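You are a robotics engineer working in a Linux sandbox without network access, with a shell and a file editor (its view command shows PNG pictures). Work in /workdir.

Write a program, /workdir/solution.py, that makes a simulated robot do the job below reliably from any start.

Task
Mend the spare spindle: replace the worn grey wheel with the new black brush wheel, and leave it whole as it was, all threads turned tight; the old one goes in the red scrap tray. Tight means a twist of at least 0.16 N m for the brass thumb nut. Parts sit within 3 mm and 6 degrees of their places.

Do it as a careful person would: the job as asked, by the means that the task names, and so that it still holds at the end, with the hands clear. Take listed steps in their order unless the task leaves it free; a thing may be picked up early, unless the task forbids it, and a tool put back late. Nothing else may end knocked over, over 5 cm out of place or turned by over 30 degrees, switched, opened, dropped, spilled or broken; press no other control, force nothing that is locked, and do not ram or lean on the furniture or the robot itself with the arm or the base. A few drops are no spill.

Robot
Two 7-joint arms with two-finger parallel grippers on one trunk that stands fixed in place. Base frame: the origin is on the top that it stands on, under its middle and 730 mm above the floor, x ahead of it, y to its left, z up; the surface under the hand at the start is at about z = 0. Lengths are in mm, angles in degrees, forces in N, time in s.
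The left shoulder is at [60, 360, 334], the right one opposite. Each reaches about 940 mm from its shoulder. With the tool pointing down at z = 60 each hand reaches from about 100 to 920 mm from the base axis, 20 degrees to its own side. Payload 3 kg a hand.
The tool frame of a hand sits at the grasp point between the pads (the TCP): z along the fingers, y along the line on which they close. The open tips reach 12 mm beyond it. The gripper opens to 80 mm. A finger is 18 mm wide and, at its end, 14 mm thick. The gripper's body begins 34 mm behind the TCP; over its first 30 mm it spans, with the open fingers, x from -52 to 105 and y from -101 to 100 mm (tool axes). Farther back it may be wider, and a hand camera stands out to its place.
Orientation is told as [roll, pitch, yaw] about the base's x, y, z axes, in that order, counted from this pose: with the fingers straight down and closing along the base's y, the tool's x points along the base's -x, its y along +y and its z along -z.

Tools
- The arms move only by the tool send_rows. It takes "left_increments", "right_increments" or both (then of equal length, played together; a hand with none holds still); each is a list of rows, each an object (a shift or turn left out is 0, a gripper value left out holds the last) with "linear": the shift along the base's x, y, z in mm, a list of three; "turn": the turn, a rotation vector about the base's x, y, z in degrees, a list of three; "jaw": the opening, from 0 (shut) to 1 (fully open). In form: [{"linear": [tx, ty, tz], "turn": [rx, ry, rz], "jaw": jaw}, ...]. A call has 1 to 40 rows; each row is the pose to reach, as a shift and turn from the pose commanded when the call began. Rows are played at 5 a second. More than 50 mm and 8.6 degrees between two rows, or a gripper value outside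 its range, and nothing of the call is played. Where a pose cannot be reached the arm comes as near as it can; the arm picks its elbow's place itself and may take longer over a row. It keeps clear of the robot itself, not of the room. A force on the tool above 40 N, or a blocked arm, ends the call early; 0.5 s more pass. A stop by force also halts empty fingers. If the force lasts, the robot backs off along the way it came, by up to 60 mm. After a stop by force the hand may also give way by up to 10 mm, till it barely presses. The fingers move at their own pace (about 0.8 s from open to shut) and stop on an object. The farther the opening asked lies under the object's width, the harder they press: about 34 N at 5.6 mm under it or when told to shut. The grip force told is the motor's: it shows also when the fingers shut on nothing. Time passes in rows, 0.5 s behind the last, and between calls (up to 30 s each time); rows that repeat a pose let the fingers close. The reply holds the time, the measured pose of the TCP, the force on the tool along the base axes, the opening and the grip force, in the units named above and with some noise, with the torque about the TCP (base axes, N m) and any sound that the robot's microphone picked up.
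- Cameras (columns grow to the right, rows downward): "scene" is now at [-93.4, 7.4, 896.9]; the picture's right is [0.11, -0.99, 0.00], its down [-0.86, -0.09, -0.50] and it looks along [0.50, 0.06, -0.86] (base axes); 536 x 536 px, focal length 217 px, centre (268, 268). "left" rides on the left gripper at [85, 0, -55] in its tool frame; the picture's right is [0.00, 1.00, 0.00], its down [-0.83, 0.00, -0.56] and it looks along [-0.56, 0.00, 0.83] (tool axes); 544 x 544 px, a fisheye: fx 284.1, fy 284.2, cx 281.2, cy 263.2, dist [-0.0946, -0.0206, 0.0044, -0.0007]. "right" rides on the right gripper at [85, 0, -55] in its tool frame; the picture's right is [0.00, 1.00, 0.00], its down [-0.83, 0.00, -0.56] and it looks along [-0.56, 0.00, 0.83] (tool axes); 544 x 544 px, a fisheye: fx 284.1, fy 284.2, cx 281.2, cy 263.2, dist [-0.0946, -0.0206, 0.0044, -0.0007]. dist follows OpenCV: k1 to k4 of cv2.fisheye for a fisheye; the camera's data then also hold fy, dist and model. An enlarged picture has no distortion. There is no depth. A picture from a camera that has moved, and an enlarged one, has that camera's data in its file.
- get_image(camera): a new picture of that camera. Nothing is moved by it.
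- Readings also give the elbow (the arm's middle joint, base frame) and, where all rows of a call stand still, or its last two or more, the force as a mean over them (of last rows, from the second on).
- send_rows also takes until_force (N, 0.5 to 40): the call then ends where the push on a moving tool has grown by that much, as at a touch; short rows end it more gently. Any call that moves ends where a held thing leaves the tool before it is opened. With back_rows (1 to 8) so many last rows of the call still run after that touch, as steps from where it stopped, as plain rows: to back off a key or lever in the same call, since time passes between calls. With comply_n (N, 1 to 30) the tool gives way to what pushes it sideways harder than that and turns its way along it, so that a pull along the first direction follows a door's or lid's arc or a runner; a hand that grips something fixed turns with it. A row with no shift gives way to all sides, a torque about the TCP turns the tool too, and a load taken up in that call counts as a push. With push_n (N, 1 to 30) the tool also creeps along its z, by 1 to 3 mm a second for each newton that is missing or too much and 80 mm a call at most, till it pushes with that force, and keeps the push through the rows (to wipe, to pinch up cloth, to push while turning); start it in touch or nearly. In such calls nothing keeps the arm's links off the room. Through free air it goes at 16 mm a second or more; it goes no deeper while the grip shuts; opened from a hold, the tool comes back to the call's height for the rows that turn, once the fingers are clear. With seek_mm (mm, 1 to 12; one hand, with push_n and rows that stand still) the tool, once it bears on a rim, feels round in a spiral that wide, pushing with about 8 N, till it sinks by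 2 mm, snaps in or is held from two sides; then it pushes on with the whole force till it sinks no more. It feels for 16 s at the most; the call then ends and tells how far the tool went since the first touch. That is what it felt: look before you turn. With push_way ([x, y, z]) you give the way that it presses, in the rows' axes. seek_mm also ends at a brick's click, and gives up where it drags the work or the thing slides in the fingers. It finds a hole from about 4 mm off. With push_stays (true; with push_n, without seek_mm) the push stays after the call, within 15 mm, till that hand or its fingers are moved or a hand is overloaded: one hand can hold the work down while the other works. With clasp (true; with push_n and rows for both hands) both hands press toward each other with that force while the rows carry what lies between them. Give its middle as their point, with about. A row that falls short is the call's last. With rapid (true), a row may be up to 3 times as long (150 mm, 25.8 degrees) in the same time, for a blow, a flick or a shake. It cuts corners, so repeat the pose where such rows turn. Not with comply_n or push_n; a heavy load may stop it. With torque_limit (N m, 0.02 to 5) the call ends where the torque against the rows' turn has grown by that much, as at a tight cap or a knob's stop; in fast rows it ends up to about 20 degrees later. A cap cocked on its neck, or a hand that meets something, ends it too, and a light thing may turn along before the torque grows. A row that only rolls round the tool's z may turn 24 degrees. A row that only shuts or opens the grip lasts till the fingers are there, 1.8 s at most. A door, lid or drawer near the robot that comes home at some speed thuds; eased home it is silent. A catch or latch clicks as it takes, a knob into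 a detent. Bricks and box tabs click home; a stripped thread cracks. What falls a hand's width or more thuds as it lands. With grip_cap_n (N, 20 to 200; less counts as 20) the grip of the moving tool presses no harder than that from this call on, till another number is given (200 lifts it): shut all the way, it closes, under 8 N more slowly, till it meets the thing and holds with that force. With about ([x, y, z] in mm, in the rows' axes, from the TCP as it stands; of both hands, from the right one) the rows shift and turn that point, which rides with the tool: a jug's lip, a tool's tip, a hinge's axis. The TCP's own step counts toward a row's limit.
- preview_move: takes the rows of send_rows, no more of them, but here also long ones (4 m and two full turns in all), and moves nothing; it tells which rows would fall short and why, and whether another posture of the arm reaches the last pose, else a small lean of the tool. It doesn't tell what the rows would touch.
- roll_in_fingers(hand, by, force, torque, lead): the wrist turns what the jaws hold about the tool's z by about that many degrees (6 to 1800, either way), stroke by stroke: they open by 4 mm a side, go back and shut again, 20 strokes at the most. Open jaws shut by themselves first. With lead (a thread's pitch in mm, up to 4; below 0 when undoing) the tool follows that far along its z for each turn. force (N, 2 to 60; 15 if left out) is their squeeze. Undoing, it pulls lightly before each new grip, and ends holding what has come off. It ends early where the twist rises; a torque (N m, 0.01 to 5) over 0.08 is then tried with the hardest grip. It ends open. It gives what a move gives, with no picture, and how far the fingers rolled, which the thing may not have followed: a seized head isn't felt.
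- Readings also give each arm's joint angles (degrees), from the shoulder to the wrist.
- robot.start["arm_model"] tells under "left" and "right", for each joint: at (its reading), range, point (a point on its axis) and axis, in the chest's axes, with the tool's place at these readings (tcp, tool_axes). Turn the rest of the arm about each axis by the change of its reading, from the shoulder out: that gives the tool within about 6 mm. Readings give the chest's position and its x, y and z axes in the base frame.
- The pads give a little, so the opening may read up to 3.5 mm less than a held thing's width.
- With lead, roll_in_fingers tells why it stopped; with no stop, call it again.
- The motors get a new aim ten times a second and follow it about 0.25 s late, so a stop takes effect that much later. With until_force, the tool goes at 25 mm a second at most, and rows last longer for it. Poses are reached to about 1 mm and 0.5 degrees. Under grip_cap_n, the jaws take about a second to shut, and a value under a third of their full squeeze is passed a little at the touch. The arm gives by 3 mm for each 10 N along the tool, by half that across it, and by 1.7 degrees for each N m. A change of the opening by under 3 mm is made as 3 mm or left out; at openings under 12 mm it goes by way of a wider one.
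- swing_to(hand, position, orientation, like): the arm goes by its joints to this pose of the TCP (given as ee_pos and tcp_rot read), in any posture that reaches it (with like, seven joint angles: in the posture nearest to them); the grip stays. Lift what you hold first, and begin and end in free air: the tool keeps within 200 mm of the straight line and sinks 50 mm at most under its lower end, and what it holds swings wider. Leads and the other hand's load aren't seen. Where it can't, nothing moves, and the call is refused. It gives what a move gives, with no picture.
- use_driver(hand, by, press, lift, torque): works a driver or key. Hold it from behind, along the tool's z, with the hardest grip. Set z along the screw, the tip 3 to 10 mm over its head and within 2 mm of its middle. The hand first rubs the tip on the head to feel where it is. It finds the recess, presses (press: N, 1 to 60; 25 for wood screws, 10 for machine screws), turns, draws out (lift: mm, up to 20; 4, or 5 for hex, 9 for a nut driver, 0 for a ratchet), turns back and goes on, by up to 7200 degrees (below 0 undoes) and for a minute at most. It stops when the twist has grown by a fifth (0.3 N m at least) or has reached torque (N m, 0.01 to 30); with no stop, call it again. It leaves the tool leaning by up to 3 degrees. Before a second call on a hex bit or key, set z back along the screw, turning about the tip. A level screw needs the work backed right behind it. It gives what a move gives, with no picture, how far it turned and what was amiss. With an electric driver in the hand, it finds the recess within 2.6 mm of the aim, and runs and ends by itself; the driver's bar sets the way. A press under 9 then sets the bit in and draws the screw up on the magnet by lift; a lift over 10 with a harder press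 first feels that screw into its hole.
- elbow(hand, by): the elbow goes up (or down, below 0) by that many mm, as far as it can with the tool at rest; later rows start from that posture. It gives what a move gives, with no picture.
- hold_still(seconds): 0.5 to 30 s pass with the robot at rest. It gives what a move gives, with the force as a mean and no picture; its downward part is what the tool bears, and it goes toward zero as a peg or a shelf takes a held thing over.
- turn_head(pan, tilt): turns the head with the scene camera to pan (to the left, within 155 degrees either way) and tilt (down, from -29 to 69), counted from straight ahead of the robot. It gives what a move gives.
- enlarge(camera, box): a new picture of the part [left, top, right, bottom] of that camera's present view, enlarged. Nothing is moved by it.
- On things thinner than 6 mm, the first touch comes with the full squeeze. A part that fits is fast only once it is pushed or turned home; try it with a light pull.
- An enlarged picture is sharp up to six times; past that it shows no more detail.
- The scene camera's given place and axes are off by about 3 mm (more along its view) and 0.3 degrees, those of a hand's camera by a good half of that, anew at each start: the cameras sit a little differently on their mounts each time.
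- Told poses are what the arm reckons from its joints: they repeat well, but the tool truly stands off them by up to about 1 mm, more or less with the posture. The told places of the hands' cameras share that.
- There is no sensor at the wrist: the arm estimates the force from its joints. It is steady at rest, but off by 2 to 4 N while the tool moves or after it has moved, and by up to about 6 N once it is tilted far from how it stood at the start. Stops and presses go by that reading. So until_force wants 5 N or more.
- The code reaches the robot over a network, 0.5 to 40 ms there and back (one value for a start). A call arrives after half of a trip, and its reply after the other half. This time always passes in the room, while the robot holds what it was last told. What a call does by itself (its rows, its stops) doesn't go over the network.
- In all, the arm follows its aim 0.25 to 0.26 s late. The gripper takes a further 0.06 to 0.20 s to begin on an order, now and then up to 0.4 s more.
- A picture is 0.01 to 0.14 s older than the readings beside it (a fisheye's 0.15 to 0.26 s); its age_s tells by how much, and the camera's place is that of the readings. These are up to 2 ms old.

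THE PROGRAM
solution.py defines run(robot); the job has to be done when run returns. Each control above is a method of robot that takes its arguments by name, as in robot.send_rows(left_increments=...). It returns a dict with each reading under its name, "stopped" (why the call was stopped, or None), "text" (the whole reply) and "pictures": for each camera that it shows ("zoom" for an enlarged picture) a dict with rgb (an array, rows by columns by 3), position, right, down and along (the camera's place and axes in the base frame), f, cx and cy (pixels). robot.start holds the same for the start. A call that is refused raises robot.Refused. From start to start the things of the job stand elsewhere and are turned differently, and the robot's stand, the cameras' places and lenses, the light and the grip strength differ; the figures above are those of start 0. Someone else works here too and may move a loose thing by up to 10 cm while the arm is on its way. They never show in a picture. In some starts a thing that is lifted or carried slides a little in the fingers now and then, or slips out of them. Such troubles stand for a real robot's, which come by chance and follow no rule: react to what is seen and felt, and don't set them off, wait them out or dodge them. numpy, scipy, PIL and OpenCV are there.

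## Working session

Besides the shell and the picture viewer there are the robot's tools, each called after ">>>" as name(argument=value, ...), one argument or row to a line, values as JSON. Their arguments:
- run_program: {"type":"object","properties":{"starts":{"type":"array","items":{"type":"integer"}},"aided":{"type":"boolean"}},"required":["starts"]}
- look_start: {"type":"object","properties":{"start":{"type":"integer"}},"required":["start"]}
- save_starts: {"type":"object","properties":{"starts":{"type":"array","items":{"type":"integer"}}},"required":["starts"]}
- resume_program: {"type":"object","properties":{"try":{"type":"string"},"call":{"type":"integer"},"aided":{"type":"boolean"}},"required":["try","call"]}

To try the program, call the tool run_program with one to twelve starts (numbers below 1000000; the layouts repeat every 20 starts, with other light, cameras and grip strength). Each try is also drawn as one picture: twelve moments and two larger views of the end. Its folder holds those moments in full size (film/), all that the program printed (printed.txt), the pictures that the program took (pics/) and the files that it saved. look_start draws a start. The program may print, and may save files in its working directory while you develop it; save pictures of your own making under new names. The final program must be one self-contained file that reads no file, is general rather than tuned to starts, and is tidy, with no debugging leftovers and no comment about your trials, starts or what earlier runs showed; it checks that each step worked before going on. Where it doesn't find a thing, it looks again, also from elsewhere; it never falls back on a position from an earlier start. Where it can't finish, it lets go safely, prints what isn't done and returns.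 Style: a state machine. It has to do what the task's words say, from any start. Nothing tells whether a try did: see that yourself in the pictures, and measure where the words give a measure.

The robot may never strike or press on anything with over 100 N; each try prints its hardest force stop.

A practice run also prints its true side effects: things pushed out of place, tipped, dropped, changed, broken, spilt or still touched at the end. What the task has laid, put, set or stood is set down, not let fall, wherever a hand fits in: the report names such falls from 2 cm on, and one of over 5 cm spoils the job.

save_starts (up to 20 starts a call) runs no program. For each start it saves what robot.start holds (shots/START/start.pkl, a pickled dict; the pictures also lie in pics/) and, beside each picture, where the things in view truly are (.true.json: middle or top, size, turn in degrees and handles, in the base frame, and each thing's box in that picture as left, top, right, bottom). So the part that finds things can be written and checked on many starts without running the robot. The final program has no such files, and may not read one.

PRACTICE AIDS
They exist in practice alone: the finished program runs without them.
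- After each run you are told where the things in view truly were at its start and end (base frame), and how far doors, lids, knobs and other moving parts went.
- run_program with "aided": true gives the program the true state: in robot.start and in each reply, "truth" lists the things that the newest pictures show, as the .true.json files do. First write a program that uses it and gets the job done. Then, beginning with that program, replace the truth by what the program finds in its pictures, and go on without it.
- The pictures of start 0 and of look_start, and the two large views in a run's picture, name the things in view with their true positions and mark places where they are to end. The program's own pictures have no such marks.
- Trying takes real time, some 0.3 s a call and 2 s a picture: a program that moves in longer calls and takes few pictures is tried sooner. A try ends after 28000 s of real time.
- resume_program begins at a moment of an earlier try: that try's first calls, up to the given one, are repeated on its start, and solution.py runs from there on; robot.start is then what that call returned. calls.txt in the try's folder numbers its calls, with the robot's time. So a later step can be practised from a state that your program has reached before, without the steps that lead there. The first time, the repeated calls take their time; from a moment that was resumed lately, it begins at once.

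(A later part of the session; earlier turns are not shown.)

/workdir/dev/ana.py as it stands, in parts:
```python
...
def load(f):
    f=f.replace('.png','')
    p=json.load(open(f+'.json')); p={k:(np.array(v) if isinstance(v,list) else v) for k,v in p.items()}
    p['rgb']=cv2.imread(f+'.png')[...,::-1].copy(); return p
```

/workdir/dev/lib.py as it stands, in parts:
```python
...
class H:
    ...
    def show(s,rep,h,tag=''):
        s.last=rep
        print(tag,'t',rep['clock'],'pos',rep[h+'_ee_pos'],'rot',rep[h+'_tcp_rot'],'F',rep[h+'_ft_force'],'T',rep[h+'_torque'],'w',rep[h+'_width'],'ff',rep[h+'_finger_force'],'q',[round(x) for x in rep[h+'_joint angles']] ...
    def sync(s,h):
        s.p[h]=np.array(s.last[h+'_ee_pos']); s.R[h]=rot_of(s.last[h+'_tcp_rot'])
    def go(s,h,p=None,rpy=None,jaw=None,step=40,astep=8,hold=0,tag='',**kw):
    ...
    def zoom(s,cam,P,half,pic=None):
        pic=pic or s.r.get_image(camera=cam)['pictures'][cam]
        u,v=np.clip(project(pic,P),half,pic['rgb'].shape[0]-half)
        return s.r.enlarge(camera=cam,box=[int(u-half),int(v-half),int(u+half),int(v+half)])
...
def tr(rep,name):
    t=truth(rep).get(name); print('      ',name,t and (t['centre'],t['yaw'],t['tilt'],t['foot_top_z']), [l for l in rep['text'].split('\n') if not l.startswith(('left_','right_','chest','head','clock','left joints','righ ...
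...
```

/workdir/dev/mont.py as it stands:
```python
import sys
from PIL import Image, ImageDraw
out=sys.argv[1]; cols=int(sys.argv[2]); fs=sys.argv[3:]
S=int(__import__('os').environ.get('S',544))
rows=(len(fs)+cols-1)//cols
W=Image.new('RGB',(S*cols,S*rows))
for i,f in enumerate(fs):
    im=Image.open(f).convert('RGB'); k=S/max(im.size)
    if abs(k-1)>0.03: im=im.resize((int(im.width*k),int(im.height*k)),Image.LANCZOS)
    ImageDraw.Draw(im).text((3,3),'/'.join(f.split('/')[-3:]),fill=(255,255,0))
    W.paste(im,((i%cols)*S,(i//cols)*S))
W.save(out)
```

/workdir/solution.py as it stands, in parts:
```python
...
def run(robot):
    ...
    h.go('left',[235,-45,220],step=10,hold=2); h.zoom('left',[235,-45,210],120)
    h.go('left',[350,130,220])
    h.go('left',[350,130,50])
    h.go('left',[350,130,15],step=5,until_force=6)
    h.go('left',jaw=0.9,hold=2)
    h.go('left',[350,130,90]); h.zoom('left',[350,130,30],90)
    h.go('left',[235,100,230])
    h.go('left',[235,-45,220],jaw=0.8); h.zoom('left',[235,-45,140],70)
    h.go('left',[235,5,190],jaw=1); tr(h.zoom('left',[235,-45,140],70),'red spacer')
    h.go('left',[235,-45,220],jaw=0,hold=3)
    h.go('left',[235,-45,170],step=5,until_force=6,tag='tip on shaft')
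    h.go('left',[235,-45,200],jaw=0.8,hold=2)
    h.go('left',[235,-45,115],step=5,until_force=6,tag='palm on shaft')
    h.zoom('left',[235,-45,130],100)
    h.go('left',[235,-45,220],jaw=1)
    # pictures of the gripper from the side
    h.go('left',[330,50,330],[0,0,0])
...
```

View /workdir/pics/m.png

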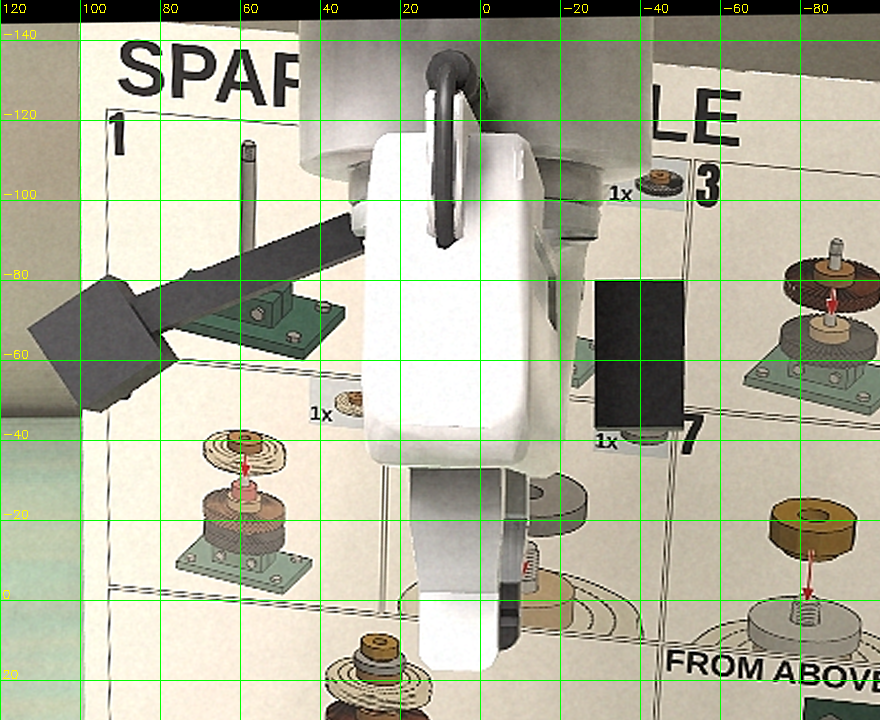

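```bash
cd /workdir; cat > dev/kin.py <<'EOF'
import numpy as np, pickle
from scipy.spatial.transform import Rotation as Rot
R0=np.diag([-1.,1.,-1.])
def axrot(a,ang):
    c,s=np.cos(ang),np.sin(ang); x,y,z=a; C=1-c
    return np.array([[c+x*x*C,x*y*C-z*s,x*z*C+y*s],[y*x*C+z*s,c+y*y*C,y*z*C-x*s],[z*x*C-y*s,z*y*C+x*s,c+z*z*C]])
class Arm:
    def __init__(s,m,chest):
        s.at=np.radians(m['at']); s.lim=np.radians(m['range']); s.pt=np.array(m['point'])+chest
        s.ax=np.array(m['axis']); s.ax/=np.linalg.norm(s.ax,axis=1)[:,None]
        s.tcp=np.array(m['tcp'])+chest; s.R=np.array(m['tool_axes']).T
    def fk(s,q):
        R=np.eye(3); t=np.zeros(3); P=np.empty((7,3)); A=np.empty((7,3))
        for i in range(7):
            P[i]=R@s.pt[i]+t; A[i]=R@s.ax[i]
            Ri=axrot(s.ax[i],q[i]-s.at[i]); t=t+R@(s.pt[i]-Ri@s.pt[i]); R=R@Ri
        return R@s.tcp+t,R@s.R,P,A
    def ik(s,p,R,q0,it=60,pref=None):
        q=q0.copy(); mid=s.lim.mean(1); half=(s.lim[:,1]-s.lim[:,0])/2
        for k in range(it):
            t,Rc,P,A=s.fk(q)
            e=np.r_[(p-t)/300,Rot.from_matrix(R@Rc.T).as_rotvec()]
            J=np.vstack([np.cross(A,t-P).T/300,A.T])
            Ji=J.T@np.linalg.inv(J@J.T+1e-3*np.eye(6))
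            u=(q-mid)/half; g=-u**5*0.5 if pref is None else (pref-q)*0.2-u**9*0.5
            dq=Ji@e+((np.eye(7)-Ji@J)@g if k<it-8 else 0)
            dq*=min(1,0.3/np.abs(dq).max()) if np.abs(dq).max()>0 else 1
            q=np.clip(q+dq,s.lim[:,0],s.lim[:,1])
        t,Rc,P,A=s.fk(q)
        err=np.linalg.norm(p-t)+300*np.linalg.norm(Rot.from_matrix(R@Rc.T).as_rotvec())
        return q,err,P
def tool(az,tilt):
    "camera side faces azimuth az; fingers lean towards az by tilt"
    a=np.radians(az); t=np.radians(tilt); f=np.array([np.cos(a),np.sin(a),0]); u=np.array([0,0,1.])
    z=f*np.sin(t)-u*np.cos(t); x=f*np.cos(t)+u*np.sin(t)
    return np.stack([x,np.cross(z,x),z],1)
st=pickle.load(open('/workdir/shots/0/start.pkl','rb'))
ARM={h:Arm(st['arm_model'][h],np.array(st['chest position'])) for h in('left','right')}
def best(h,p,R,n=4,seed=0):
    A=ARM[h]; out=[]
    sh=A.pt[0]; az=np.arctan2(p[1]-sh[1],p[0]-sh[0]); sg=A.ax[0][2]
    for q7 in(-170,-45,80):
        for q5 in (0,):
            q0=np.radians([0,10,0,130,q5,50,q7]); q0[0]=az*sg
            q,e,P=A.ik(np.array(p,float),R,q0)
            m=np.degrees(np.minimum(q-A.lim[:,0],A.lim[:,1]-q))
            if e<3: out.append((m.min(),np.degrees(q).round(),P))
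    return max(out,key=lambda o:o[0]) if out else (-1,None,None)
EOF
python3 - <<'EOF'
import sys; sys.path.insert(0,'dev')
from kin import *
A=ARM['left']
t,R,P,_=A.fk(np.radians([41.6, -1.8, 25.2, 148.5, 1.2, 33.2, -24.1])); print(t,R.round(2))
for name,p in [('sp',(185,-45,74)),('sp',(285,5,74)),('sp',(235,5,74)),('sp',(235,-195,74)),('sp',(285,-145,74)),('tray',(275,285,40)),('tray',(375,335,40)),('tray',(325,135,40)),('blk',(289,-499,34)),('blk',(403,-383,34)),('blk',(111,-218,34)),('blk',(199,-290,34))]:
    print(name,p)
    for az in range(-180,180,30):
        m,q,P=best('left',p,tool(az,47))
        if m>0: print('   az',az,'margin %.0f'%m,q,'elbow',P[3].round(),'wrist',P[5].round())
EOF
```

```text
[234.85697797 -44.11197237 168.55315266] [[-0.  1.  0.]
 [ 1.  0.  0.]
 [ 0.  0. -1.]]
sp (185, -45, 74)
   az -180 margin 41 [ 62.  23.  -3. 133.  47.  63.  22.] elbow [157. 184. 592.] wrist [281. -11. 275.]
   az -150 margin 30 [ 59.  18.   0. 144.  73.  50.  25.] elbow [149. 210. 610.] wrist [250.  36. 273.]
   az -120 margin 24 [ 48.  14.  16. 150. 109.  36.  19.] elbow [146. 229. 621.] wrist [207.  52. 276.]
   az -90 margin 12 [ 80.  12.  -9. 152. 152.  33.  12.] elbow [ 98. 218. 626.] wrist [167.  48. 278.]
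   az -60 margin 7 [  35.   15.   36.  153. -157.   35.  -19.] elbow [152. 237. 622.] wrist [163.  51. 276.]
   az -30 margin 23 [  77.   13.    3.  151. -115.   39.  -20.] elbow [ 90. 210. 623.] wrist [118.  29. 276.]
   az 0 margin 29 [ 73.  17.  13. 145. -80.  52. -24.] elbow [ 93. 191. 612.] wrist [ 88.  -9. 274.]
   az 30 margin 40 [ 66.  24.  21. 134. -55.  66. -20.] elbow [114. 166. 591.] wrist [ 88. -67. 276.]
   az 60 margin 51 [ 65.  29.  18. 123. -35.  76. -12.] elbow [130. 146. 571.] wrist [ 123. -116.  278.]
   az 90 margin 58 [ 63.  33.  15. 116. -16.  80.  -1.] elbow [150. 139. 557.] wrist [ 183. -136.  279.]
   az 120 margin 58 [ 67.  32.   3. 116.   6.  79.   7.] elbow [150. 141. 559.] wrist [ 240. -120.  279.]
   az 150 margin 52 [ 64.  29.  -1. 122.  25.  73.  16.] elbow [159. 159. 572.] wrist [278. -71. 277.]
sp (285, 5, 74)
   az -180 margin 46 [ 52.  26.  -7. 128.  37.  69.  18.] elbow [197. 198. 582.] wrist [379.  32. 276.]
   az -150 margin 35 [ 50.  20.  -6. 139.  60.  57.  24.] elbow [187. 224. 602.] wrist [351.  84. 274.]
   az -120 margin 26 [ 45.  15.   2. 148.  90.  44.  23.] elbow [173. 245. 618.] wrist [303. 106. 274.]
   az -90 margin 23 [ -46.   76.   59.  147. -140.   17. -142.] elbow [332. 537. 372.] wrist [339. 203. 165.]
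   az -60 margin 2 [ -38.   59.   67.  156. -162.   41.  -79.] elbow [334. 476. 469.] wrist [290. 169. 228.]
   az -30 margin 21 [  60.   12.    1.  153. -137.   35.  -15.] elbow [131. 232. 626.] wrist [215.  71. 277.]
   az 0 margin 25 [ 72.  14.  -3. 149. -95.  42. -23.] elbow [115. 211. 620.] wrist [189.  39. 275.]
   az 30 margin 34 [ 57.  20.  14. 140. -66.  58. -23.] elbow [141. 195. 604.] wrist [185. -13. 274.]
   az 60 margin 45 [ 56.  26.  15. 129. -43.  69. -17.] elbow [161. 175. 584.] wrist [215. -63. 277.]
   az 90 margin 54 [ 53.  30.  12. 120. -24.  77.  -8.] elbow [183. 166. 566.] wrist [272. -87. 279.]
   az 120 margin 58 [ 50.  32.   9. 116.  -5.  80.   2.] elbow [204. 171. 559.] wrist [334. -72. 279.]
   az 150 margin 55 [ 55.  30.  -4. 119.  17.  77.   9.] elbow [197. 175. 566.] wrist [372. -29. 279.]
sp (235, 5, 74)
   az -180 margin 40 [ 57.  22.  -6. 134.  41.  65.  18.] elbow [175. 202. 596.] wrist [329.  33. 276.]
   az -150 margin 29 [ 54.  17.  -5. 145.  65.  54.  22.] elbow [165. 227. 613.] wrist [301.  82. 275.]
   az -120 margin 21 [ 42.  12.  10. 153.  98.  41.  20.] elbow [159. 251. 626.] wrist [257. 102. 276.]
   az -90 margin 17 [ 56.  10.   3. 157. 140.  35.  11.] elbow [132. 246. 632.] wrist [218.  98. 278.]
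   az -30 margin 18 [  69.   10.    1.  156. -129.   37.  -15.] elbow [107. 232. 631.] wrist [165.  71. 277.]
   az 0 margin 22 [ 70.  13.   7. 152. -90.  47. -21.] elbow [104. 215. 623.] wrist [140.  37. 275.]
   az 30 margin 32 [ 61.  19.  18. 142. -61.  60. -20.] elbow [125. 193. 607.] wrist [138. -17. 276.]
   az 60 margin 43 [ 60.  24.  17. 131. -39.  70. -14.] elbow [143. 173. 589.] wrist [170. -65. 278.]
   az 90 margin 50 [ 57.  28.  13. 124. -20.  76.  -5.] elbow [164. 165. 574.] wrist [227. -87. 279.]
   az 120 margin 53 [ 70.  29.  -7. 121.   5.  77.  -1.] elbow [147. 153. 571.] wrist [279. -75. 279.]
   az 150 margin 48 [ 59.  27.  -3. 126.  21.  73.  11.] elbow [176. 178. 579.] wrist [324. -27. 278.]
sp (235, -195, 74)
   az -180 margin 58 [ 58.  41.   4. 100.  40.  71.  36.] elbow [200. 127. 516.] wrist [ 338. -143.  267.]
   az -150 margin 59 [ 62.  34.   0. 115.  66.  53.  40.] elbow [174. 144. 551.] wrist [298. -93. 264.]
   az -120 margin 50 [ 43.  32.  26. 124.  92.  25.  36.] elbow [204. 176. 563.] wrist [241. -80. 267.]
   az -90 margin 24 [ 89.  29. -16. 124. 140.  26.  32.] elbow [ 86. 136. 571.] wrist [188. -94. 270.]
   az -60 margin 21 [  24.   40.   46.  127. -143.   34.  -52.] elbow [262. 207. 540.] wrist [238. -61. 255.]
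   az -30 margin 50 [  92.   30.  -16.  124. -102.   27.  -35.] elbow [ 77. 133. 569.] wrist [ 172. -101.  268.]
   az 0 margin 57 [ 76.  33.   6. 117. -73.  53. -39.] elbow [108. 124. 555.] wrist [ 130. -139.  265.]
   az 30 margin 59 [ 81.  40.   4. 103. -48.  70. -35.] elbow [ 98.  96. 522.] wrist [ 121. -202.  268.]
   az 60 margin 50 [ 80.  49.   2.  85. -28.  87. -26.] elbow [107.  71. 479.] wrist [ 153. -260.  273.]
   az 90 margin 43 [ 78.  56.  -2.  70.  -9.  99. -12.] elbow [128.  59. 441.] wrist [ 217. -288.  278.]
   az 120 margin 42 [ 69.  57.   2.  69.   6. 101.   9.] elbow [171.  70. 437.] wrist [ 293. -268.  279.]
   az 150 margin 49 [66. 50. -2. 82. 26. 90. 24.] elbow [184.  91. 472.] wrist [ 336. -213.  274.]
sp (285, -145, 74)
   az -180 margin 60 [ 52.  39.   3. 103.  37.  72.  32.] elbow [220. 149. 526.] wrist [386. -98. 270.]
   az -150 margin 56 [ 57.  32.  -3. 118.  63.  57.  36.] elbow [191. 163. 559.] wrist [348. -49. 267.]
   az -120 margin 46 [ 50.  27.  10. 128.  91.  36.  36.] elbow [189. 186. 579.] wrist [292. -31. 268.]
   az -90 margin 30 [ 70.  25.  -4. 130. 134.  27.  27.] elbow [138. 166. 585.] wrist [246. -47. 273.]
   az -60 margin 16 [  -2.   51.   60.  133. -148.   38.  -67.] elbow [335. 298. 499.] wrist [291.   6. 240.]
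   az -30 margin 44 [  72.   25.   -3.  130. -117.   30.  -30.] elbow [130. 162. 584.] wrist [221. -57. 271.]
   az 0 margin 49 [ 74.  28.   1. 125. -80.  46. -37.] elbow [120. 146. 573.] wrist [182. -92. 267.]
   az 30 margin 62 [ 64.  36.  15. 112. -59.  69. -32.] elbow [149. 126. 543.] wrist [ 175. -155.  270.]
   az 60 margin 56 [ 77.  43.  -1.  97. -31.  80. -28.] elbow [124.  93. 511.] wrist [ 201. -210.  272.]
   az 90 margin 50 [ 75.  49.  -4.  83. -11.  92. -16.] elbow [144.  79. 477.] wrist [ 261. -239.  277.]
   az 120 margin 48 [64. 51.  0. 79.  3. 96.  4.] elbow [189.  91. 467.] wrist [ 336. -221.  279.]
   az 150 margin 52 [61. 47. -3. 88. 22. 89. 19.] elbow [203. 110. 489.] wrist [ 381. -168.  276.]
tray (275, 285, 40)
   az -180 margin 20 [ 22.  17.  -8. 154.  15.  56.   0.] elbow [224. 306. 611.] wrist [366. 285. 246.]
   az -150 margin 17 [ 21.  16. -15. 157.  36.  55.   1.] elbow [221. 322. 615.] wrist [353. 332. 245.]
   az -120 margin 11 [ 17.  14. -18. 163.  59.  52.   1.] elbow [212. 339. 622.] wrist [319. 365. 245.]
   az -90 margin 4 [  5.  10.  -9. 170.  87.  49.  -1.] elbow [198. 361. 630.] wrist [276. 376. 245.]
   az 60 margin 6 [ 26.  11.  15. 168. -79.  50.  -0.] elbow [177. 278. 628.] wrist [229. 206. 246.]
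   az 90 margin 13 [ 17.  15.  20. 161. -53.  54.  -1.] elbow [200. 287. 620.] wrist [273. 194. 245.]
   az 120 margin 18 [ 15.  17.  15. 156. -30.  56.  -1.] elbow [216. 295. 614.] wrist [320. 205. 245.]
   az 150 margin 21 [ 14.  18.   8. 153.  -9.  57.   1.] elbow [226. 307. 610.] wrist [355. 241. 245.]
tray (375, 335, 40)
   az -180 margin 37 [ 20.  26. -16. 137.  10.  66.  -5.] elbow [266. 308. 582.] wrist [467. 327. 245.]
   az -150 margin 34 [  4.  24.  -8. 140.  24.  63.   5.] elbow [264. 357. 589.] wrist [450. 388. 245.]
   az -120 margin 28 [  1.  21. -11. 146.  46.  58.   9.] elbow [249. 372. 600.] wrist [409. 422. 245.]
   az -90 margin 19 [ -4.  17.  -8. 155.  72.  51.  10.] elbow [229. 384. 612.] wrist [360. 427. 245.]
   az -60 margin 12 [-20.  14.   9. 162. 105.  44.   5.] elbow [210. 401. 621.] wrist [322. 410. 245.]
   az -30 margin 7 [-15.  12.   9. 167. 145.  45.  -1.] elbow [202. 385. 627.] wrist [297. 382. 245.]
   az 30 margin 9 [  29.   12.  -12.  165. -132.   43.   -0.] elbow [196. 303. 625.] wrist [296. 289. 246.]
   az 60 margin 14 [ 26.  14.  -5. 160. -94.  45.  -7.] elbow [206. 296. 619.] wrist [319. 261. 245.]
   az 90 margin 22 [  8.  18.  13. 152. -64.  55.  -9.] elbow [232. 318. 608.] wrist [360. 243. 245.]
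   az 120 margin 30 [  4.  22.  13. 144. -40.  61.  -7.] elbow [252. 327. 596.] wrist [411. 250. 245.]
   az 150 margin 36 [  1.  25.   9. 138. -19.  65.  -3.] elbow [266. 341. 587.] wrist [452. 286. 245.]
tray (325, 135, 40)
   az -180 margin 39 [ 38.  26.  -7. 135.  28.  65.   8.] elbow [234. 236. 581.] wrist [417. 147. 245.]
   az -150 margin 31 [ 35.  23.  -9. 143.  50.  59.  12.] elbow [229. 257. 594.] wrist [396. 197. 244.]
   az -120 margin 22 [ 30.  18.  -5. 152.  77.  50.  13.] elbow [218. 278. 608.] wrist [355. 225. 244.]
   az -90 margin 16 [ 14.  16.  13. 158. 112.  41.   6.] elbow [213. 303. 617.] wrist [315. 227. 245.]
   az -60 margin 11 [ 32.  13.   2. 163. 153.  43.   2.] elbow [188. 276. 623.] wrist [277. 213. 245.]
   az 0 margin 14 [  62.   15.  -10.  160. -124.   42.   -4.] elbow [147. 226. 619.] wrist [233. 142. 245.]
   az 30 margin 20 [ 57.  17.  -2. 154. -86.  46. -12.] elbow [155. 217. 612.] wrist [236. 104. 244.]
   az 60 margin 28 [ 42.  22.  13. 146. -59.  57. -12.] elbow [189. 217. 598.] wrist [263.  64. 244.]
   az 90 margin 37 [ 40.  26.  12. 137. -36.  64.  -8.] elbow [211. 213. 584.] wrist [312.  43. 245.]
   az 120 margin 43 [ 36.  28.   9. 131. -16.  68.  -2.] elbow [231. 219. 574.] wrist [368.  54. 245.]
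   az 150 margin 44 [ 54.  29. -15. 130.  14.  69.  -3.] elbow [210. 192. 571.] wrist [402.  85. 245.]
blk (289, -499, 34)
   az -90 margin 5 [  58.   94.   44.   37.  -41.   15. -194.] elbow [178.  66. 254.] wrist [ 268. -289.  113.]
   az -60 margin 13 [  76.   86.   -6.   38.  -33.   13. -132.] elbow [145.  50. 276.] wrist [ 249. -300.  132.]
blk (403, -383, 34)
   az -120 margin 30 [62. 69. -4. 60. 68. 46. 73.] elbow [217.  76. 371.] wrist [ 397. -225.  194.]
   az -90 margin 34 [67. 65.  0. 69. 85. 16. 79.] elbow [187.  65. 394.] wrist [ 317. -243.  187.]
   az -60 margin 31 [ 54.  68.   8.  65. -95.   3. -93.] elbow [240.  90. 374.] wrist [ 402. -206.  172.]
   az -30 margin 34 [ 69.  65.  -5.  69. -73.  24. -77.] elbow [181.  62. 394.] wrist [ 326. -239.  189.]
   az 0 margin 25 [ 74.  74.  -3.  50. -54.  55. -74.] elbow [155.  47. 341.] wrist [ 268. -299.  193.]
blk (111, -218, 34)
   az -180 margin 56 [ 72.  43.   2. 105.  51.  61.  36.] elbow [143.  97. 510.] wrist [ 214. -166.  227.]
   az -150 margin 56 [ 66.  37.  12. 118.  76.  39.  37.] elbow [150. 120. 536.] wrist [ 174. -120.  227.]
   az -120 margin 45 [ 61.  37.  22. 120. 119.  21.  20.] elbow [154. 125. 541.] wrist [ 132. -120.  235.]
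   az -90 margin 10 [  14.   70.   59.  124. -154.   33.  -87.] elbow [345. 217. 404.] wrist [199. -69. 178.]
   az -60 margin 30 [  70.   35.   16.  123. -134.   33.  -32.] elbow [123. 121. 548.] wrist [ 101. -108.  230.]
   az -30 margin 54 [ 90.  35.   2. 120. -94.  41. -34.] elbow [ 59. 110. 544.] wrist [  48. -124.  228.]
   az 0 margin 58 [ 86.  41.  11. 110. -67.  61. -34.] elbow [ 64.  90. 518.] wrist [   9. -169.  229.]
   az 30 margin 50 [ 86.  49.  12.  93. -46.  78. -27.] elbow [ 64.  68. 480.] wrist [   6. -232.  232.]
   az 60 margin 42 [ 86.  57.   8.  76. -26.  92. -17.] elbow [ 69.  50. 437.] wrist [  42. -287.  237.]
   az 90 margin 37 [84. 62.  3. 66. -5. 99. -2.] elbow [ 89.  44. 411.] wrist [ 108. -309.  239.]
   az 120 margin 40 [76. 59.  5. 72. 11. 94. 17.] elbow [128.  54. 426.] wrist [ 180. -287.  237.]
   az 150 margin 48 [74. 51.  2. 88. 30. 79. 29.] elbow [141.  73. 468.] wrist [ 218. -231.  232.]
blk (199, -290, 34)
   az -180 margin 42 [65. 57.  3. 78. 43. 72. 44.] elbow [186.  76. 437.] wrist [ 307. -229.  222.]
   az -150 margin 52 [67. 47.  2. 98. 66. 50. 47.] elbow [168.  92. 487.] wrist [ 263. -179.  219.]
   az -120 margin 54 [ 58.  45.  19. 106.  92.  21.  42.] elbow [184. 108. 502.] wrist [ 201. -168.  223.]
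   az -90 margin 22 [ 97.  45. -18. 105. 142.  21.  41.] elbow [ 52.  79. 501.] wrist [ 141. -184.  223.]
   az -60 margin 30 [  59.   45.   19.  106. -134.   26.  -45.] elbow [182. 108. 503.] wrist [ 198. -165.  221.]
   az -30 margin 55 [ 84.  44.  -2. 105. -92.  34. -45.] elbow [ 92.  84. 506.] wrist [ 136. -182.  221.]
   az 0 margin 50 [ 87.  49.   0.  95. -63.  55. -46.] elbow [ 75.  68. 479.] wrist [  89. -226.  220.]
   az 30 margin 39 [ 87.  60.   3.  73. -43.  79. -41.] elbow [ 75.  46. 422.] wrist [  79. -293.  224.]
   az 150 margin 24 [ 68.  75.   2.  43.  26. 100.  35.] elbow [179.  56. 336.] wrist [ 313. -297.  228.]
```

```bash
cd /workdir; cat >> dev/lib.py <<'EOF'
def tool(az,tilt):
    a=np.radians(az); t=np.radians(tilt); f=np.array([np.cos(a),np.sin(a),0]); u=np.array([0,0,1.])
    z=f*np.sin(t)-u*np.cos(t); x=f*np.cos(t)+u*np.sin(t)
    return np.stack([x,np.cross(z,x),z],1)
def rpy(az,tilt): return list(Rot.from_matrix(tool(az,tilt)@R0.T).as_euler('xyz',degrees=True))
EOF
cat > dev/e6.py <<'EOF'
def run(robot):
    h=H(robot); L='left'; S=np.array([235.,-45,0]); TH=47
    def take(name,z,az=90,c=S,top=215):
        f=np.array([np.cos(np.radians(az)),np.sin(np.radians(az)),0]); p=c-f*2.5
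        h.go(L,p+[0,0,top],rpy(az,TH),jaw=0.75); h.zoom(L,c+[0,0,166 if c is S else z],70)
        h.go(L,p+[0,0,z+14],step=20); 
        h.go(L,p+[0,0,z-3],step=1.5,until_force=5,tag='touch '+name)
        h.go(L,p+[0,0,max(z+4,h.p[L][2]+1)],hold=1); h.zoom(L,c+[0,0,z],130)
        tr(h.go(L,jaw=0,hold=4,tag='shut'),name); h.zoom(L,c+[0,0,z],130)
        zz=h.p[L][2]
        tr(h.go(L,p+[0,0,zz+20],step=8,tag='lift'),name)
        tr(h.go(L,p+[0,0,top],step=15,tag='lift'),name); tr(h.zoom(L,h.p[L],110),name)
        return zz-z
    def put(name,xy,ztop,az):
        h.go(L,[*xy,215],rpy(az,TH)); h.go(L,[*xy,ztop+14])
        tr(h.go(L,[*xy,ztop-3],step=1.5,until_force=5,tag='set'),name)
        h.go(L,jaw=0.75,hold=2); h.go(L,[*xy,ztop+60]); tr(h.zoom(L,[*xy,ztop],100),name); h.go(L,[*xy,215])
    r=robot.swing_to(hand=L,position=[235,-45,260],orientation=rpy(90,TH),like=[57,28,13,124,-20,76,-5]); h.show(r,L,'swing'); h.sync(L)
    h.go('right',[420,-450,480])
    take('red spacer',116); put('red spacer',[170,-180],16,90)
    take('brown brush wheel',100); put('brown brush wheel',[300,-190],30,90)
    take('worn grey wheel',70); put('worn grey wheel',[325,285],34,170)
    h.go(L,[235,-45,215],rpy(90,TH)); h.zoom(L,[235,-45,166],70); h.zoom(L,[235,-45,100],130)
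EOF
cat dev/lib.py dev/e6.py > solution.py
```

```text
(no output)
```

>>> resume_program(
  try="runs/008_start2",
  call=110,
  aided=true,
)

```text
start 2: the program ran to its end; ended at 227 s after 76 calls; force stops 5, the hardest at 40 N; side effects: none; picture: runs/009_start2/film.png
truly, at the start (base frame, mm): black brush wheel middle [266.0, -331.0, 15.0], turned -44.0 degrees; brown brush wheel middle [235.0, -45.0, 85.0], turned -90.0 degrees; calico mop middle [235.0, -45.0, 131.0], turned -90.0 degrees; clamp flange middle [235.0, -45.0, 151.0], turned -90.0 degrees; brass thumb nut middle [235.0, -45.0, 164.0], turned -90.0 degrees; worn grey wheel middle [235.0, -45.0, 55.0], turned -90.0 degrees; spindle scrap top [325.0, 285.0, 4.0], turned -90.0 degrees; leaflet middle [554.0, -1.0, 133.0], turned -98.0 degrees
truly, at the end (base frame, mm): black brush wheel middle [266.0, -331.0, 15.0], turned -44.0 degrees; brown brush wheel middle [299.0, -187.0, 15.0], turned -88.0 degrees; red spacer middle [184.0, -147.0, 8.0], turned -89.0 degrees; calico mop middle [350.0, 130.0, 15.0], turned -90.0 degrees; clamp flange middle [259.0, 119.0, 5.0], turned -90.0 degrees; brass thumb nut middle [189.0, 121.0, 9.0], turned 152.0 degrees; worn grey wheel middle [322.0, 286.0, 19.0], turned -10.0 degrees; spindle scrap top [325.0, 285.0, 4.0], turned -90.0 degrees; leaflet middle [554.0, -1.0, 133.0], turned -98.0 degrees; red scrap tray middle [325.0, 285.0, 15.0], turned -90.0 degrees
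34.3, -47.8, 74.0] rot [0.1, 47.2, -89.9] F [-0.3, -0.3, 1.2] T [0.0, -0.08, -0.08] w 60.2 ff 0.1 q [11, 76, 74, 107, -62, 114, 26] stop None
shut t 209.8 pos [234.5, -47.8, 73.9] rot [0.1, 47.2, -89.9] F [-0.3, 0.1, 2.0] T [-0.11, -0.01, -0.09] w 41.3 ff 34.6 q [11, 76, 74, 107, -62, 114, 26] stop None
       worn grey wheel ([234.0, -45.0, 55.0], -89.0, 0, [40.0, 70.0]) ['stops so far: 5, the hardest at 40 N']
lift t 211.0 pos [234.7, -47.5, 93.9] rot [0.1, 47.2, -89.9] F [-0.5, 1.3, 0.8] T [-0.15, -0.02, -0.33] w 41.3 ff 35.2 q [10, 74, 75, 108, -60, 115, 26] stop None
       worn grey wheel ([235.0, -44.0, 75.0], -89.0, 0, [60.0, 90.0]) ['stops so far: 5, the hardest at 40 N']
lift t 213.3 pos [234.5, -47.5, 215.0] rot [0.1, 47.2, -89.9] F [-0.4, 1.0, 1.5] T [-0.17, -0.03, -0.2] w 41.3 ff 34.4 q [8, 67, 86, 106, -50, 124, 26] stop None
       worn grey wheel ([235.0, -44.0, 196.0], -89.0, 0, [181.0, 211.0]) ['stops so far: 5, the hardest at 40 N']
       worn grey wheel ([234.0, -45.0, 196.0], -89.0, 0, [181.0, 211.0]) ['1.46 times; it has an f, cx and cy of its own']
 t 216.1 pos [324.5, 285.3, 214.4] rot [0.1, 47.0, -9.9] F [0.0, 1.5, 2.2] T [-0.23, -0.08, -0.16] w 41.3 ff 34.7 q [-78, 71, 96, 141, -37, 108, 54] stop None
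 t 217.6 pos [324.1, 285.0, 47.7] rot [0.0, 47.0, -10.1] F [-0.8, 0.6, 3.4] T [-0.15, -0.16, -0.19] w 41.3 ff 35.2 q [-70, 76, 71, 139, -57, 96, 52] stop None
set t 220.1 pos [324.9, 285.3, 37.9] rot [0.0, 47.0, -10.0] F [-0.8, 0.4, 4.4] T [-0.11, -0.22, -0.26] w 41.3 ff 35.0 q [-69, 76, 70, 139, -58, 95, 51] stop stopped in row 10 (left hand): the force on the tool changed by as muc
       worn grey wheel ([322.0, 286.0, 19.0], -10.0, 0, [4.0, 34.0]) ['stops so far: 5, the hardest at 40 N']
 t 221.6 pos [324.9, 285.3, 37.9] rot [0.1, 47.0, -10.0] F [-1.0, 0.3, 3.9] T [-0.1, -0.22, -0.27] w 60.2 ff 0.0 q [-69, 76, 70, 139, -58, 95, 51] stop None
 t 222.6 pos [324.7, 284.6, 93.4] rot [0.0, 46.8, -10.0] F [-1.3, -0.8, 2.2] T [-0.07, -0.03, -0.33] w 60.2 ff 0.1 q [-73, 74, 78, 141, -51, 98, 52] stop None
       worn grey wheel ([322.0, 286.0, 19.0], -10.0, 0, [4.0, 34.0]) ['1.92 times; it has an f, cx and cy of its own']
 t 223.9 pos [324.4, 284.6, 215.0] rot [0.0, 46.8, -10.0] F [-0.5, -0.1, 1.1] T [-0.08, 0.06, -0.33] w 60.2 ff 0.1 q [-78, 71, 96, 141, -36, 108, 54] stop None
 t 226.5 pos [233.9, -45.7, 214.7] rot [-0.3, 47.2, -90.3] F [-1.1, -0.3, 2.0] T [-0.13, -0.01, -0.06] w 60.2 ff 0.1 q [7, 67, 86, 107, -50, 123, 25] stop None
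```

```bash
cd /workdir; cat runs/009*/printed.txt | cut -c1-230 
```

```text
swing t 157.5 pos [235.3, -45.5, 260.2] rot [0.0, 47.0, -89.8] F [-1.1, -0.2, 1.3] T [-0.07, -0.11, -0.13] w 79.9 ff 0.0 q [63, 15, 10, 110, -14, 101, -12] stop None
 t 159.4 pos [419.5, -450.2, 480.5] rot [0.1, -0.1, -0.1] F [-0.9, 1.3, 0.6] T [-0.03, -0.11, -0.01] w 79.9 ff 0.0 q [-2, -34, -9, 129, -5, 85, -9] stop None
 t 160.5 pos [234.9, -46.8, 215.1] rot [0.0, 47.0, -90.2] F [-0.9, 0.4, 2.8] T [-0.15, -0.04, -0.05] w 60.0 ff 0.0 q [63, 19, 11, 112, -15, 95, -11] stop None
 t 162.1 pos [234.8, -47.1, 129.3] rot [0.0, 47.1, -90.3] F [0.4, -0.2, 3.5] T [-0.1, 0.08, 0.02] w 60.0 ff 0.0 q [63, 27, 10, 114, -17, 86, -8] stop None
touch red spacer t 165.0 pos [234.6, -46.8, 112.7] rot [0.0, 47.1, -90.4] F [-1.9, 0.8, 2.5] T [-0.19, -0.04, -0.19] w 60.0 ff 0.1 q [63, 29, 10, 113, -17, 84, -7] stop None
 t 165.9 pos [234.5, -46.8, 119.6] rot [0.0, 47.0, -90.4] F [-0.1, 0.7, 1.1] T [-0.02, -0.07, -0.2] w 60.0 ff 0.1 q [63, 28, 11, 114, -17, 85, -8] stop None
shut t 167.9 pos [234.5, -46.9, 119.4] rot [0.0, 47.1, -90.4] F [0.0, 0.3, 1.3] T [-0.01, -0.04, -0.15] w 29.0 ff 34.6 q [63, 28, 11, 114, -17, 85, -8] stop None
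       red spacer ([234.0, -45.0, 108.0], -89.0, 0, [100.0, 116.0]) ['stops so far: 4, the hardest at 40 N']
lift t 169.1 pos [234.8, -47.1, 140.3] rot [0.0, 47.0, -90.3] F [-0.3, -0.3, -1.2] T [0.17, -0.01, -0.13] w 29.0 ff 35.4 q [62, 26, 11, 114, -16, 87, -8] stop None
       red spacer ([235.0, -45.0, 129.0], -89.0, 0, [121.0, 137.0]) ['stops so far: 4, the hardest at 40 N']
lift t 170.7 pos [234.3, -47.2, 215.3] rot [0.0, 47.0, -90.4] F [-0.5, -0.2, 1.2] T [-0.02, -0.15, -0.03] w 29.0 ff 35.4 q [62, 19, 12, 112, -15, 96, -11] stop None
       red spacer ([234.0, -45.0, 204.0], -89.0, 0, [196.0, 212.0]) ['stops so far: 4, the hardest at 40 N']
       red spacer ([234.0, -45.0, 204.0], -89.0, 0, [196.0, 212.0]) ['1.46 times; it has an f, cx and cy of its own']
 t 173.9 pos [184.5, -149.2, 214.8] rot [0.0, 47.1, -90.3] F [-1.1, -1.0, 1.6] T [-0.01, -0.03, -0.18] w 29.0 ff 35.0 q [33, 57, 67, 85, -41, 119, 18] stop None
 t 176.3 pos [184.3, -149.2, 40.8] rot [0.0, 47.0, -90.4] F [-0.8, -2.1, 1.8] T [0.04, -0.13, -0.09] w 29.0 ff 35.4 q [30, 94, 82, 83, -73, 125, 27] stop None
set t 177.6 pos [184.6, -149.4, 39.1] rot [0.0, 47.1, -90.4] F [-1.0, -1.1, 2.9] T [-0.05, -0.1, -0.15] w 29.0 ff 35.3 q [30, 94, 82, 82, -73, 125, 27] stop None
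       red spacer ([184.0, -147.0, 28.0], -89.0, 0, [20.0, 36.0]) ["left hand out of reach, approached as far as the arm can: row 4 (row 4: the arm would meet the robot's body; short by 4.0 mm and 0.0 degrees)", 'stops so far: 4, 
 t 179.1 pos [184.6, -149.4, 39.1] rot [0.0, 47.1, -90.4] F [-0.9, -1.0, 2.9] T [-0.06, -0.09, -0.15] w 60.0 ff 0.1 q [30, 94, 82, 82, -73, 125, 27] stop None
 t 180.4 pos [185.0, -149.2, 102.4] rot [0.0, 46.9, -90.3] F [-0.8, 0.7, 2.6] T [-0.28, -0.05, -0.14] w 60.0 ff 0.0 q [28, 97, 92, 84, -75, 134, 31] stop None
       red spacer ([184.0, -147.0, 8.0], -89.0, 0, [0.0, 16.0]) ['1.32 times; it has an f, cx and cy of its own']
 t 181.2 pos [184.9, -149.2, 105.0] rot [0.0, 47.1, -90.4] F [-0.6, -0.1, 0.7] T [0.0, 0.04, -0.04] w 60.0 ff 0.0 q [28, 96, 92, 84, -74, 134, 31] stop None
 t 182.7 pos [240.0, -36.4, 104.9] rot [0.6, 46.6, -90.1] F [0.0, -1.3, 2.4] T [-0.02, 0.03, 0.03] w 60.0 ff 0.1 q [7, 80, 80, 110, -64, 120, 28] stop stopped in row 4 (left hand): the force on the tool passed its limit a
 t 183.4 pos [234.7, -47.3, 113.5] rot [0.5, 46.6, -90.1] F [-0.1, -0.6, 2.4] T [-0.23, 0.03, -0.15] w 60.0 ff 0.0 q [8, 79, 81, 108, -62, 121, 28] stop None
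touch brown brush wheel t 186.0 pos [235.3, -47.6, 103.0] rot [0.4, 46.6, -90.3] F [0.0, 0.0, 2.4] T [-0.07, 0.0, -0.1] w 60.0 ff 0.0 q [9, 79, 80, 108, -63, 120, 28] stop stopped in row 10 (left hand): the force on the tool chang
 t 186.9 pos [235.3, -47.4, 103.8] rot [0.5, 46.6, -90.1] F [-0.2, -0.9, 1.5] T [-0.05, 0.04, 0.01] w 60.0 ff 0.1 q [9, 79, 80, 108, -63, 120, 28] stop None
shut t 188.9 pos [235.4, -47.4, 104.0] rot [-0.1, 46.6, -90.6] F [-0.3, -0.7, 1.8] T [-0.08, -0.08, -0.12] w 41.3 ff 34.6 q [9, 79, 80, 108, -63, 120, 27] stop None
       brown brush wheel ([235.0, -45.0, 85.0], -88.0, 1, [70.0, 101.0]) ['stops so far: 5, the hardest at 40 N']
lift t 190.1 pos [235.0, -47.5, 123.5] rot [-0.2, 46.6, -90.6] F [1.4, 0.0, 0.3] T [-0.07, 0.08, -0.09] w 41.3 ff 35.2 q [8, 78, 81, 108, -61, 120, 27] stop None
       brown brush wheel ([235.0, -45.0, 105.0], -88.0, 1, [89.0, 120.0]) ['stops so far: 5, the hardest at 40 N']
lift t 192.0 pos [235.1, -47.0, 215.1] rot [-0.2, 46.6, -90.6] F [-0.3, 1.1, 0.8] T [-0.14, 0.03, -0.07] w 41.3 ff 34.9 q [7, 73, 89, 106, -54, 127, 28] stop None
       brown brush wheel ([235.0, -45.0, 196.0], -88.0, 1, [181.0, 212.0]) ['stops so far: 5, the hardest at 40 N']
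       brown brush wheel ([235.0, -45.0, 196.0], -88.0, 1, [181.0, 212.0]) ['1.44 times; it has an f, cx and cy of its own']
 t 193.4 pos [300.0, -190.3, 215.2] rot [-0.3, 46.8, -90.1] F [-0.9, 0.9, 1.1] T [-0.11, 0.1, -0.24] w 41.3 ff 35.1 q [38, 74, 78, 58, -66, 135, 5] stop None
 t 194.9 pos [299.7, -189.7, 44.0] rot [-0.1, 46.8, -90.1] F [-0.7, 0.5, 0.7] T [-0.16, -0.08, -0.16] w 41.3 ff 34.6 q [39, 85, 69, 59, -70, 121, 5] stop None
set t 197.2 pos [299.8, -189.6, 34.2] rot [-0.2, 46.8, -90.0] F [-1.5, 1.5, 1.9] T [-0.22, -0.13, -0.23] w 41.3 ff 34.9 q [40, 84, 65, 58, -68, 119, 4] stop stopped in row 9 (left hand): the force on the tool changed by as much
       brown brush wheel ([300.0, -187.0, 15.0], -88.0, 1, [0.0, 31.0]) ['stops so far: 5, the hardest at 40 N']
 t 198.5 pos [299.8, -189.6, 34.2] rot [-0.2, 46.8, -90.0] F [-1.3, 1.4, 1.8] T [-0.21, -0.14, -0.24] w 60.2 ff 0.0 q [40, 84, 65, 58, -68, 119, 4] stop None
 t 199.4 pos [299.9, -190.7, 90.1] rot [-0.1, 46.7, -90.0] F [-0.6, 1.1, 2.4] T [-0.24, -0.05, -0.23] w 60.2 ff 0.0 q [38, 81, 69, 60, -67, 124, 6] stop None
       brown brush wheel ([299.0, -187.0, 15.0], -88.0, 0, [0.0, 30.0]) ['1.93 times; it has an f, cx and cy of its own']
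 t 200.9 pos [300.0, -190.4, 215.7] rot [-0.2, 46.7, -90.0] F [-0.4, 0.4, 1.7] T [-0.09, -0.06, -0.02] w 60.2 ff 0.0 q [38, 72, 74, 58, -63, 133, 4] stop None
 t 202.4 pos [234.8, -48.1, 215.4] rot [-0.1, 46.8, -90.0] F [-0.2, 0.6, 2.8] T [-0.12, -0.14, -0.03] w 60.2 ff 0.0 q [7, 68, 86, 106, -51, 124, 26] stop None
 t 204.4 pos [235.1, -47.7, 83.7] rot [0.1, 47.3, -89.9] F [-0.5, 0.7, 2.3] T [-0.12, 0.0, -0.06] w 60.2 ff 0.0 q [11, 76, 75, 107, -61, 115, 26] stop None
touch worn grey wheel t 206.9 pos [235.4, -47.7, 72.9] rot [0.1, 47.2, -89.9] F [-0.8, -0.7, 2.9] T [-0.11, -0.05, -0.12] w 60.2 ff 0.1 q [11, 76, 74, 107, -62, 114, 26] stop stopped in row 10 (left hand): the force on the tool ch
 t 207.8 pos [234.3, -47.8, 74.0] rot [0.1, 47.2, -89.9] F [-0.3, -0.3, 1.2] T [0.0, -0.08, -0.08] w 60.2 ff 0.1 q [11, 76, 74, 107, -62, 114, 26] stop None
shut t 209.8 pos [234.5, -47.8, 73.9] rot [0.1, 47.2, -89.9] F [-0.3, 0.1, 2.0] T [-0.11, -0.01, -0.09] w 41.3 ff 34.6 q [11, 76, 74, 107, -62, 114, 26] stop None
       worn grey wheel ([234.0, -45.0, 55.0], -89.0, 0, [40.0, 70.0]) ['stops so far: 5, the hardest at 40 N']
lift t 211.0 pos [234.7, -47.5, 93.9] rot [0.1, 47.2, -89.9] F [-0.5, 1.3, 0.8] T [-0.15, -0.02, -0.33] w 41.3 ff 35.2 q [10, 74, 75, 108, -60, 115, 26] stop None
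       worn grey wheel ([235.0, -44.0, 75.0], -89.0, 0, [60.0, 90.0]) ['stops so far: 5, the hardest at 40 N']
lift t 213.3 pos [234.5, -47.5, 215.0] rot [0.1, 47.2, -89.9] F [-0.4, 1.0, 1.5] T [-0.17, -0.03, -0.2] w 41.3 ff 34.4 q [8, 67, 86, 106, -50, 124, 26] stop None
       worn grey wheel ([235.0, -44.0, 196.0], -89.0, 0, [181.0, 211.0]) ['stops so far: 5, the hardest at 40 N']
       worn grey wheel ([234.0, -45.0, 196.0], -89.0, 0, [181.0, 211.0]) ['1.46 times; it has an f, cx and cy of its own']
 t 216.1 pos [324.5, 285.3, 214.4] rot [0.1, 47.0, -9.9] F [0.0, 1.5, 2.2] T [-0.23, -0.08, -0.16] w 41.3 ff 34.7 q [-78, 71, 96, 141, -37, 108, 54] stop None
 t 217.6 pos [324.1, 285.0, 47.7] rot [0.0, 47.0, -10.1] F [-0.8, 0.6, 3.4] T [-0.15, -0.16, -0.19] w 41.3 ff 35.2 q [-70, 76, 71, 139, -57, 96, 52] stop None
set t 220.1 pos [324.9, 285.3, 37.9] rot [0.0, 47.0, -10.0] F [-0.8, 0.4, 4.4] T [-0.11, -0.22, -0.26] w 41.3 ff 35.0 q [-69, 76, 70, 139, -58, 95, 51] stop stopped in row 10 (left hand): the force on the tool changed by as muc
       worn grey wheel ([322.0, 286.0, 19.0], -10.0, 0, [4.0, 34.0]) ['stops so far: 5, the hardest at 40 N']
 t 221.6 pos [324.9, 285.3, 37.9] rot [0.1, 47.0, -10.0] F [-1.0, 0.3, 3.9] T [-0.1, -0.22, -0.27] w 60.2 ff 0.0 q [-69, 76, 70, 139, -58, 95, 51] stop None
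 t 222.6 pos [324.7, 284.6, 93.4] rot [0.0, 46.8, -10.0] F [-1.3, -0.8, 2.2] T [-0.07, -0.03, -0.33] w 60.2 ff 0.1 q [-73, 74, 78, 141, -51, 98, 52] stop None
       worn grey wheel ([322.0, 286.0, 19.0], -10.0, 0, [4.0, 34.0]) ['1.92 times; it has an f, cx and cy of its own']
 t 223.9 pos [324.4, 284.6, 215.0] rot [0.0, 46.8, -10.0] F [-0.5, -0.1, 1.1] T [-0.08, 0.06, -0.33] w 60.2 ff 0.1 q [-78, 71, 96, 141, -36, 108, 54] stop None
 t 226.5 pos [233.9, -45.7, 214.7] rot [-0.3, 47.2, -90.3] F [-1.1, -0.3, 2.0] T [-0.13, -0.01, -0.06] w 60.2 ff 0.1 q [7, 67, 86, 107, -50, 123, 25] stop None
```

```bash
cd /workdir/runs/009_start2/pics; ls *zoom.png | tr '\n' ' '; python3 /workdir/dev/mont.py /workdir/pics/m.png 4 $(ls *zoom.png | tail -n +2| grep -v xx | awk 'NR!=2&&NR!=7&&NR!=12&&NR!=8&&NR!=6' | head -12); grep "out of reach" ../printed.txt | cut -c1-400
```

```text
139_zoom.png 145_zoom.png 148_zoom.png 153_zoom.png 161_zoom.png 165_zoom.png 170_zoom.png 173_zoom.png 178_zoom.png 185_zoom.png 190_zoom.png 195_zoom.png 198_zoom.png 203_zoom.png 210_zoom.png 215_zoom.png 217_zoom.png        red spacer ([184.0, -147.0, 28.0], -89.0, 0, [20.0, 36.0]) ["left hand out of reach, approached as far as the arm can: row 4 (row 4: the arm would meet the robot's body; short by 4.0 mm and 0.0 degrees)", 'stops so far: 4, the hardest at 40 N']
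```

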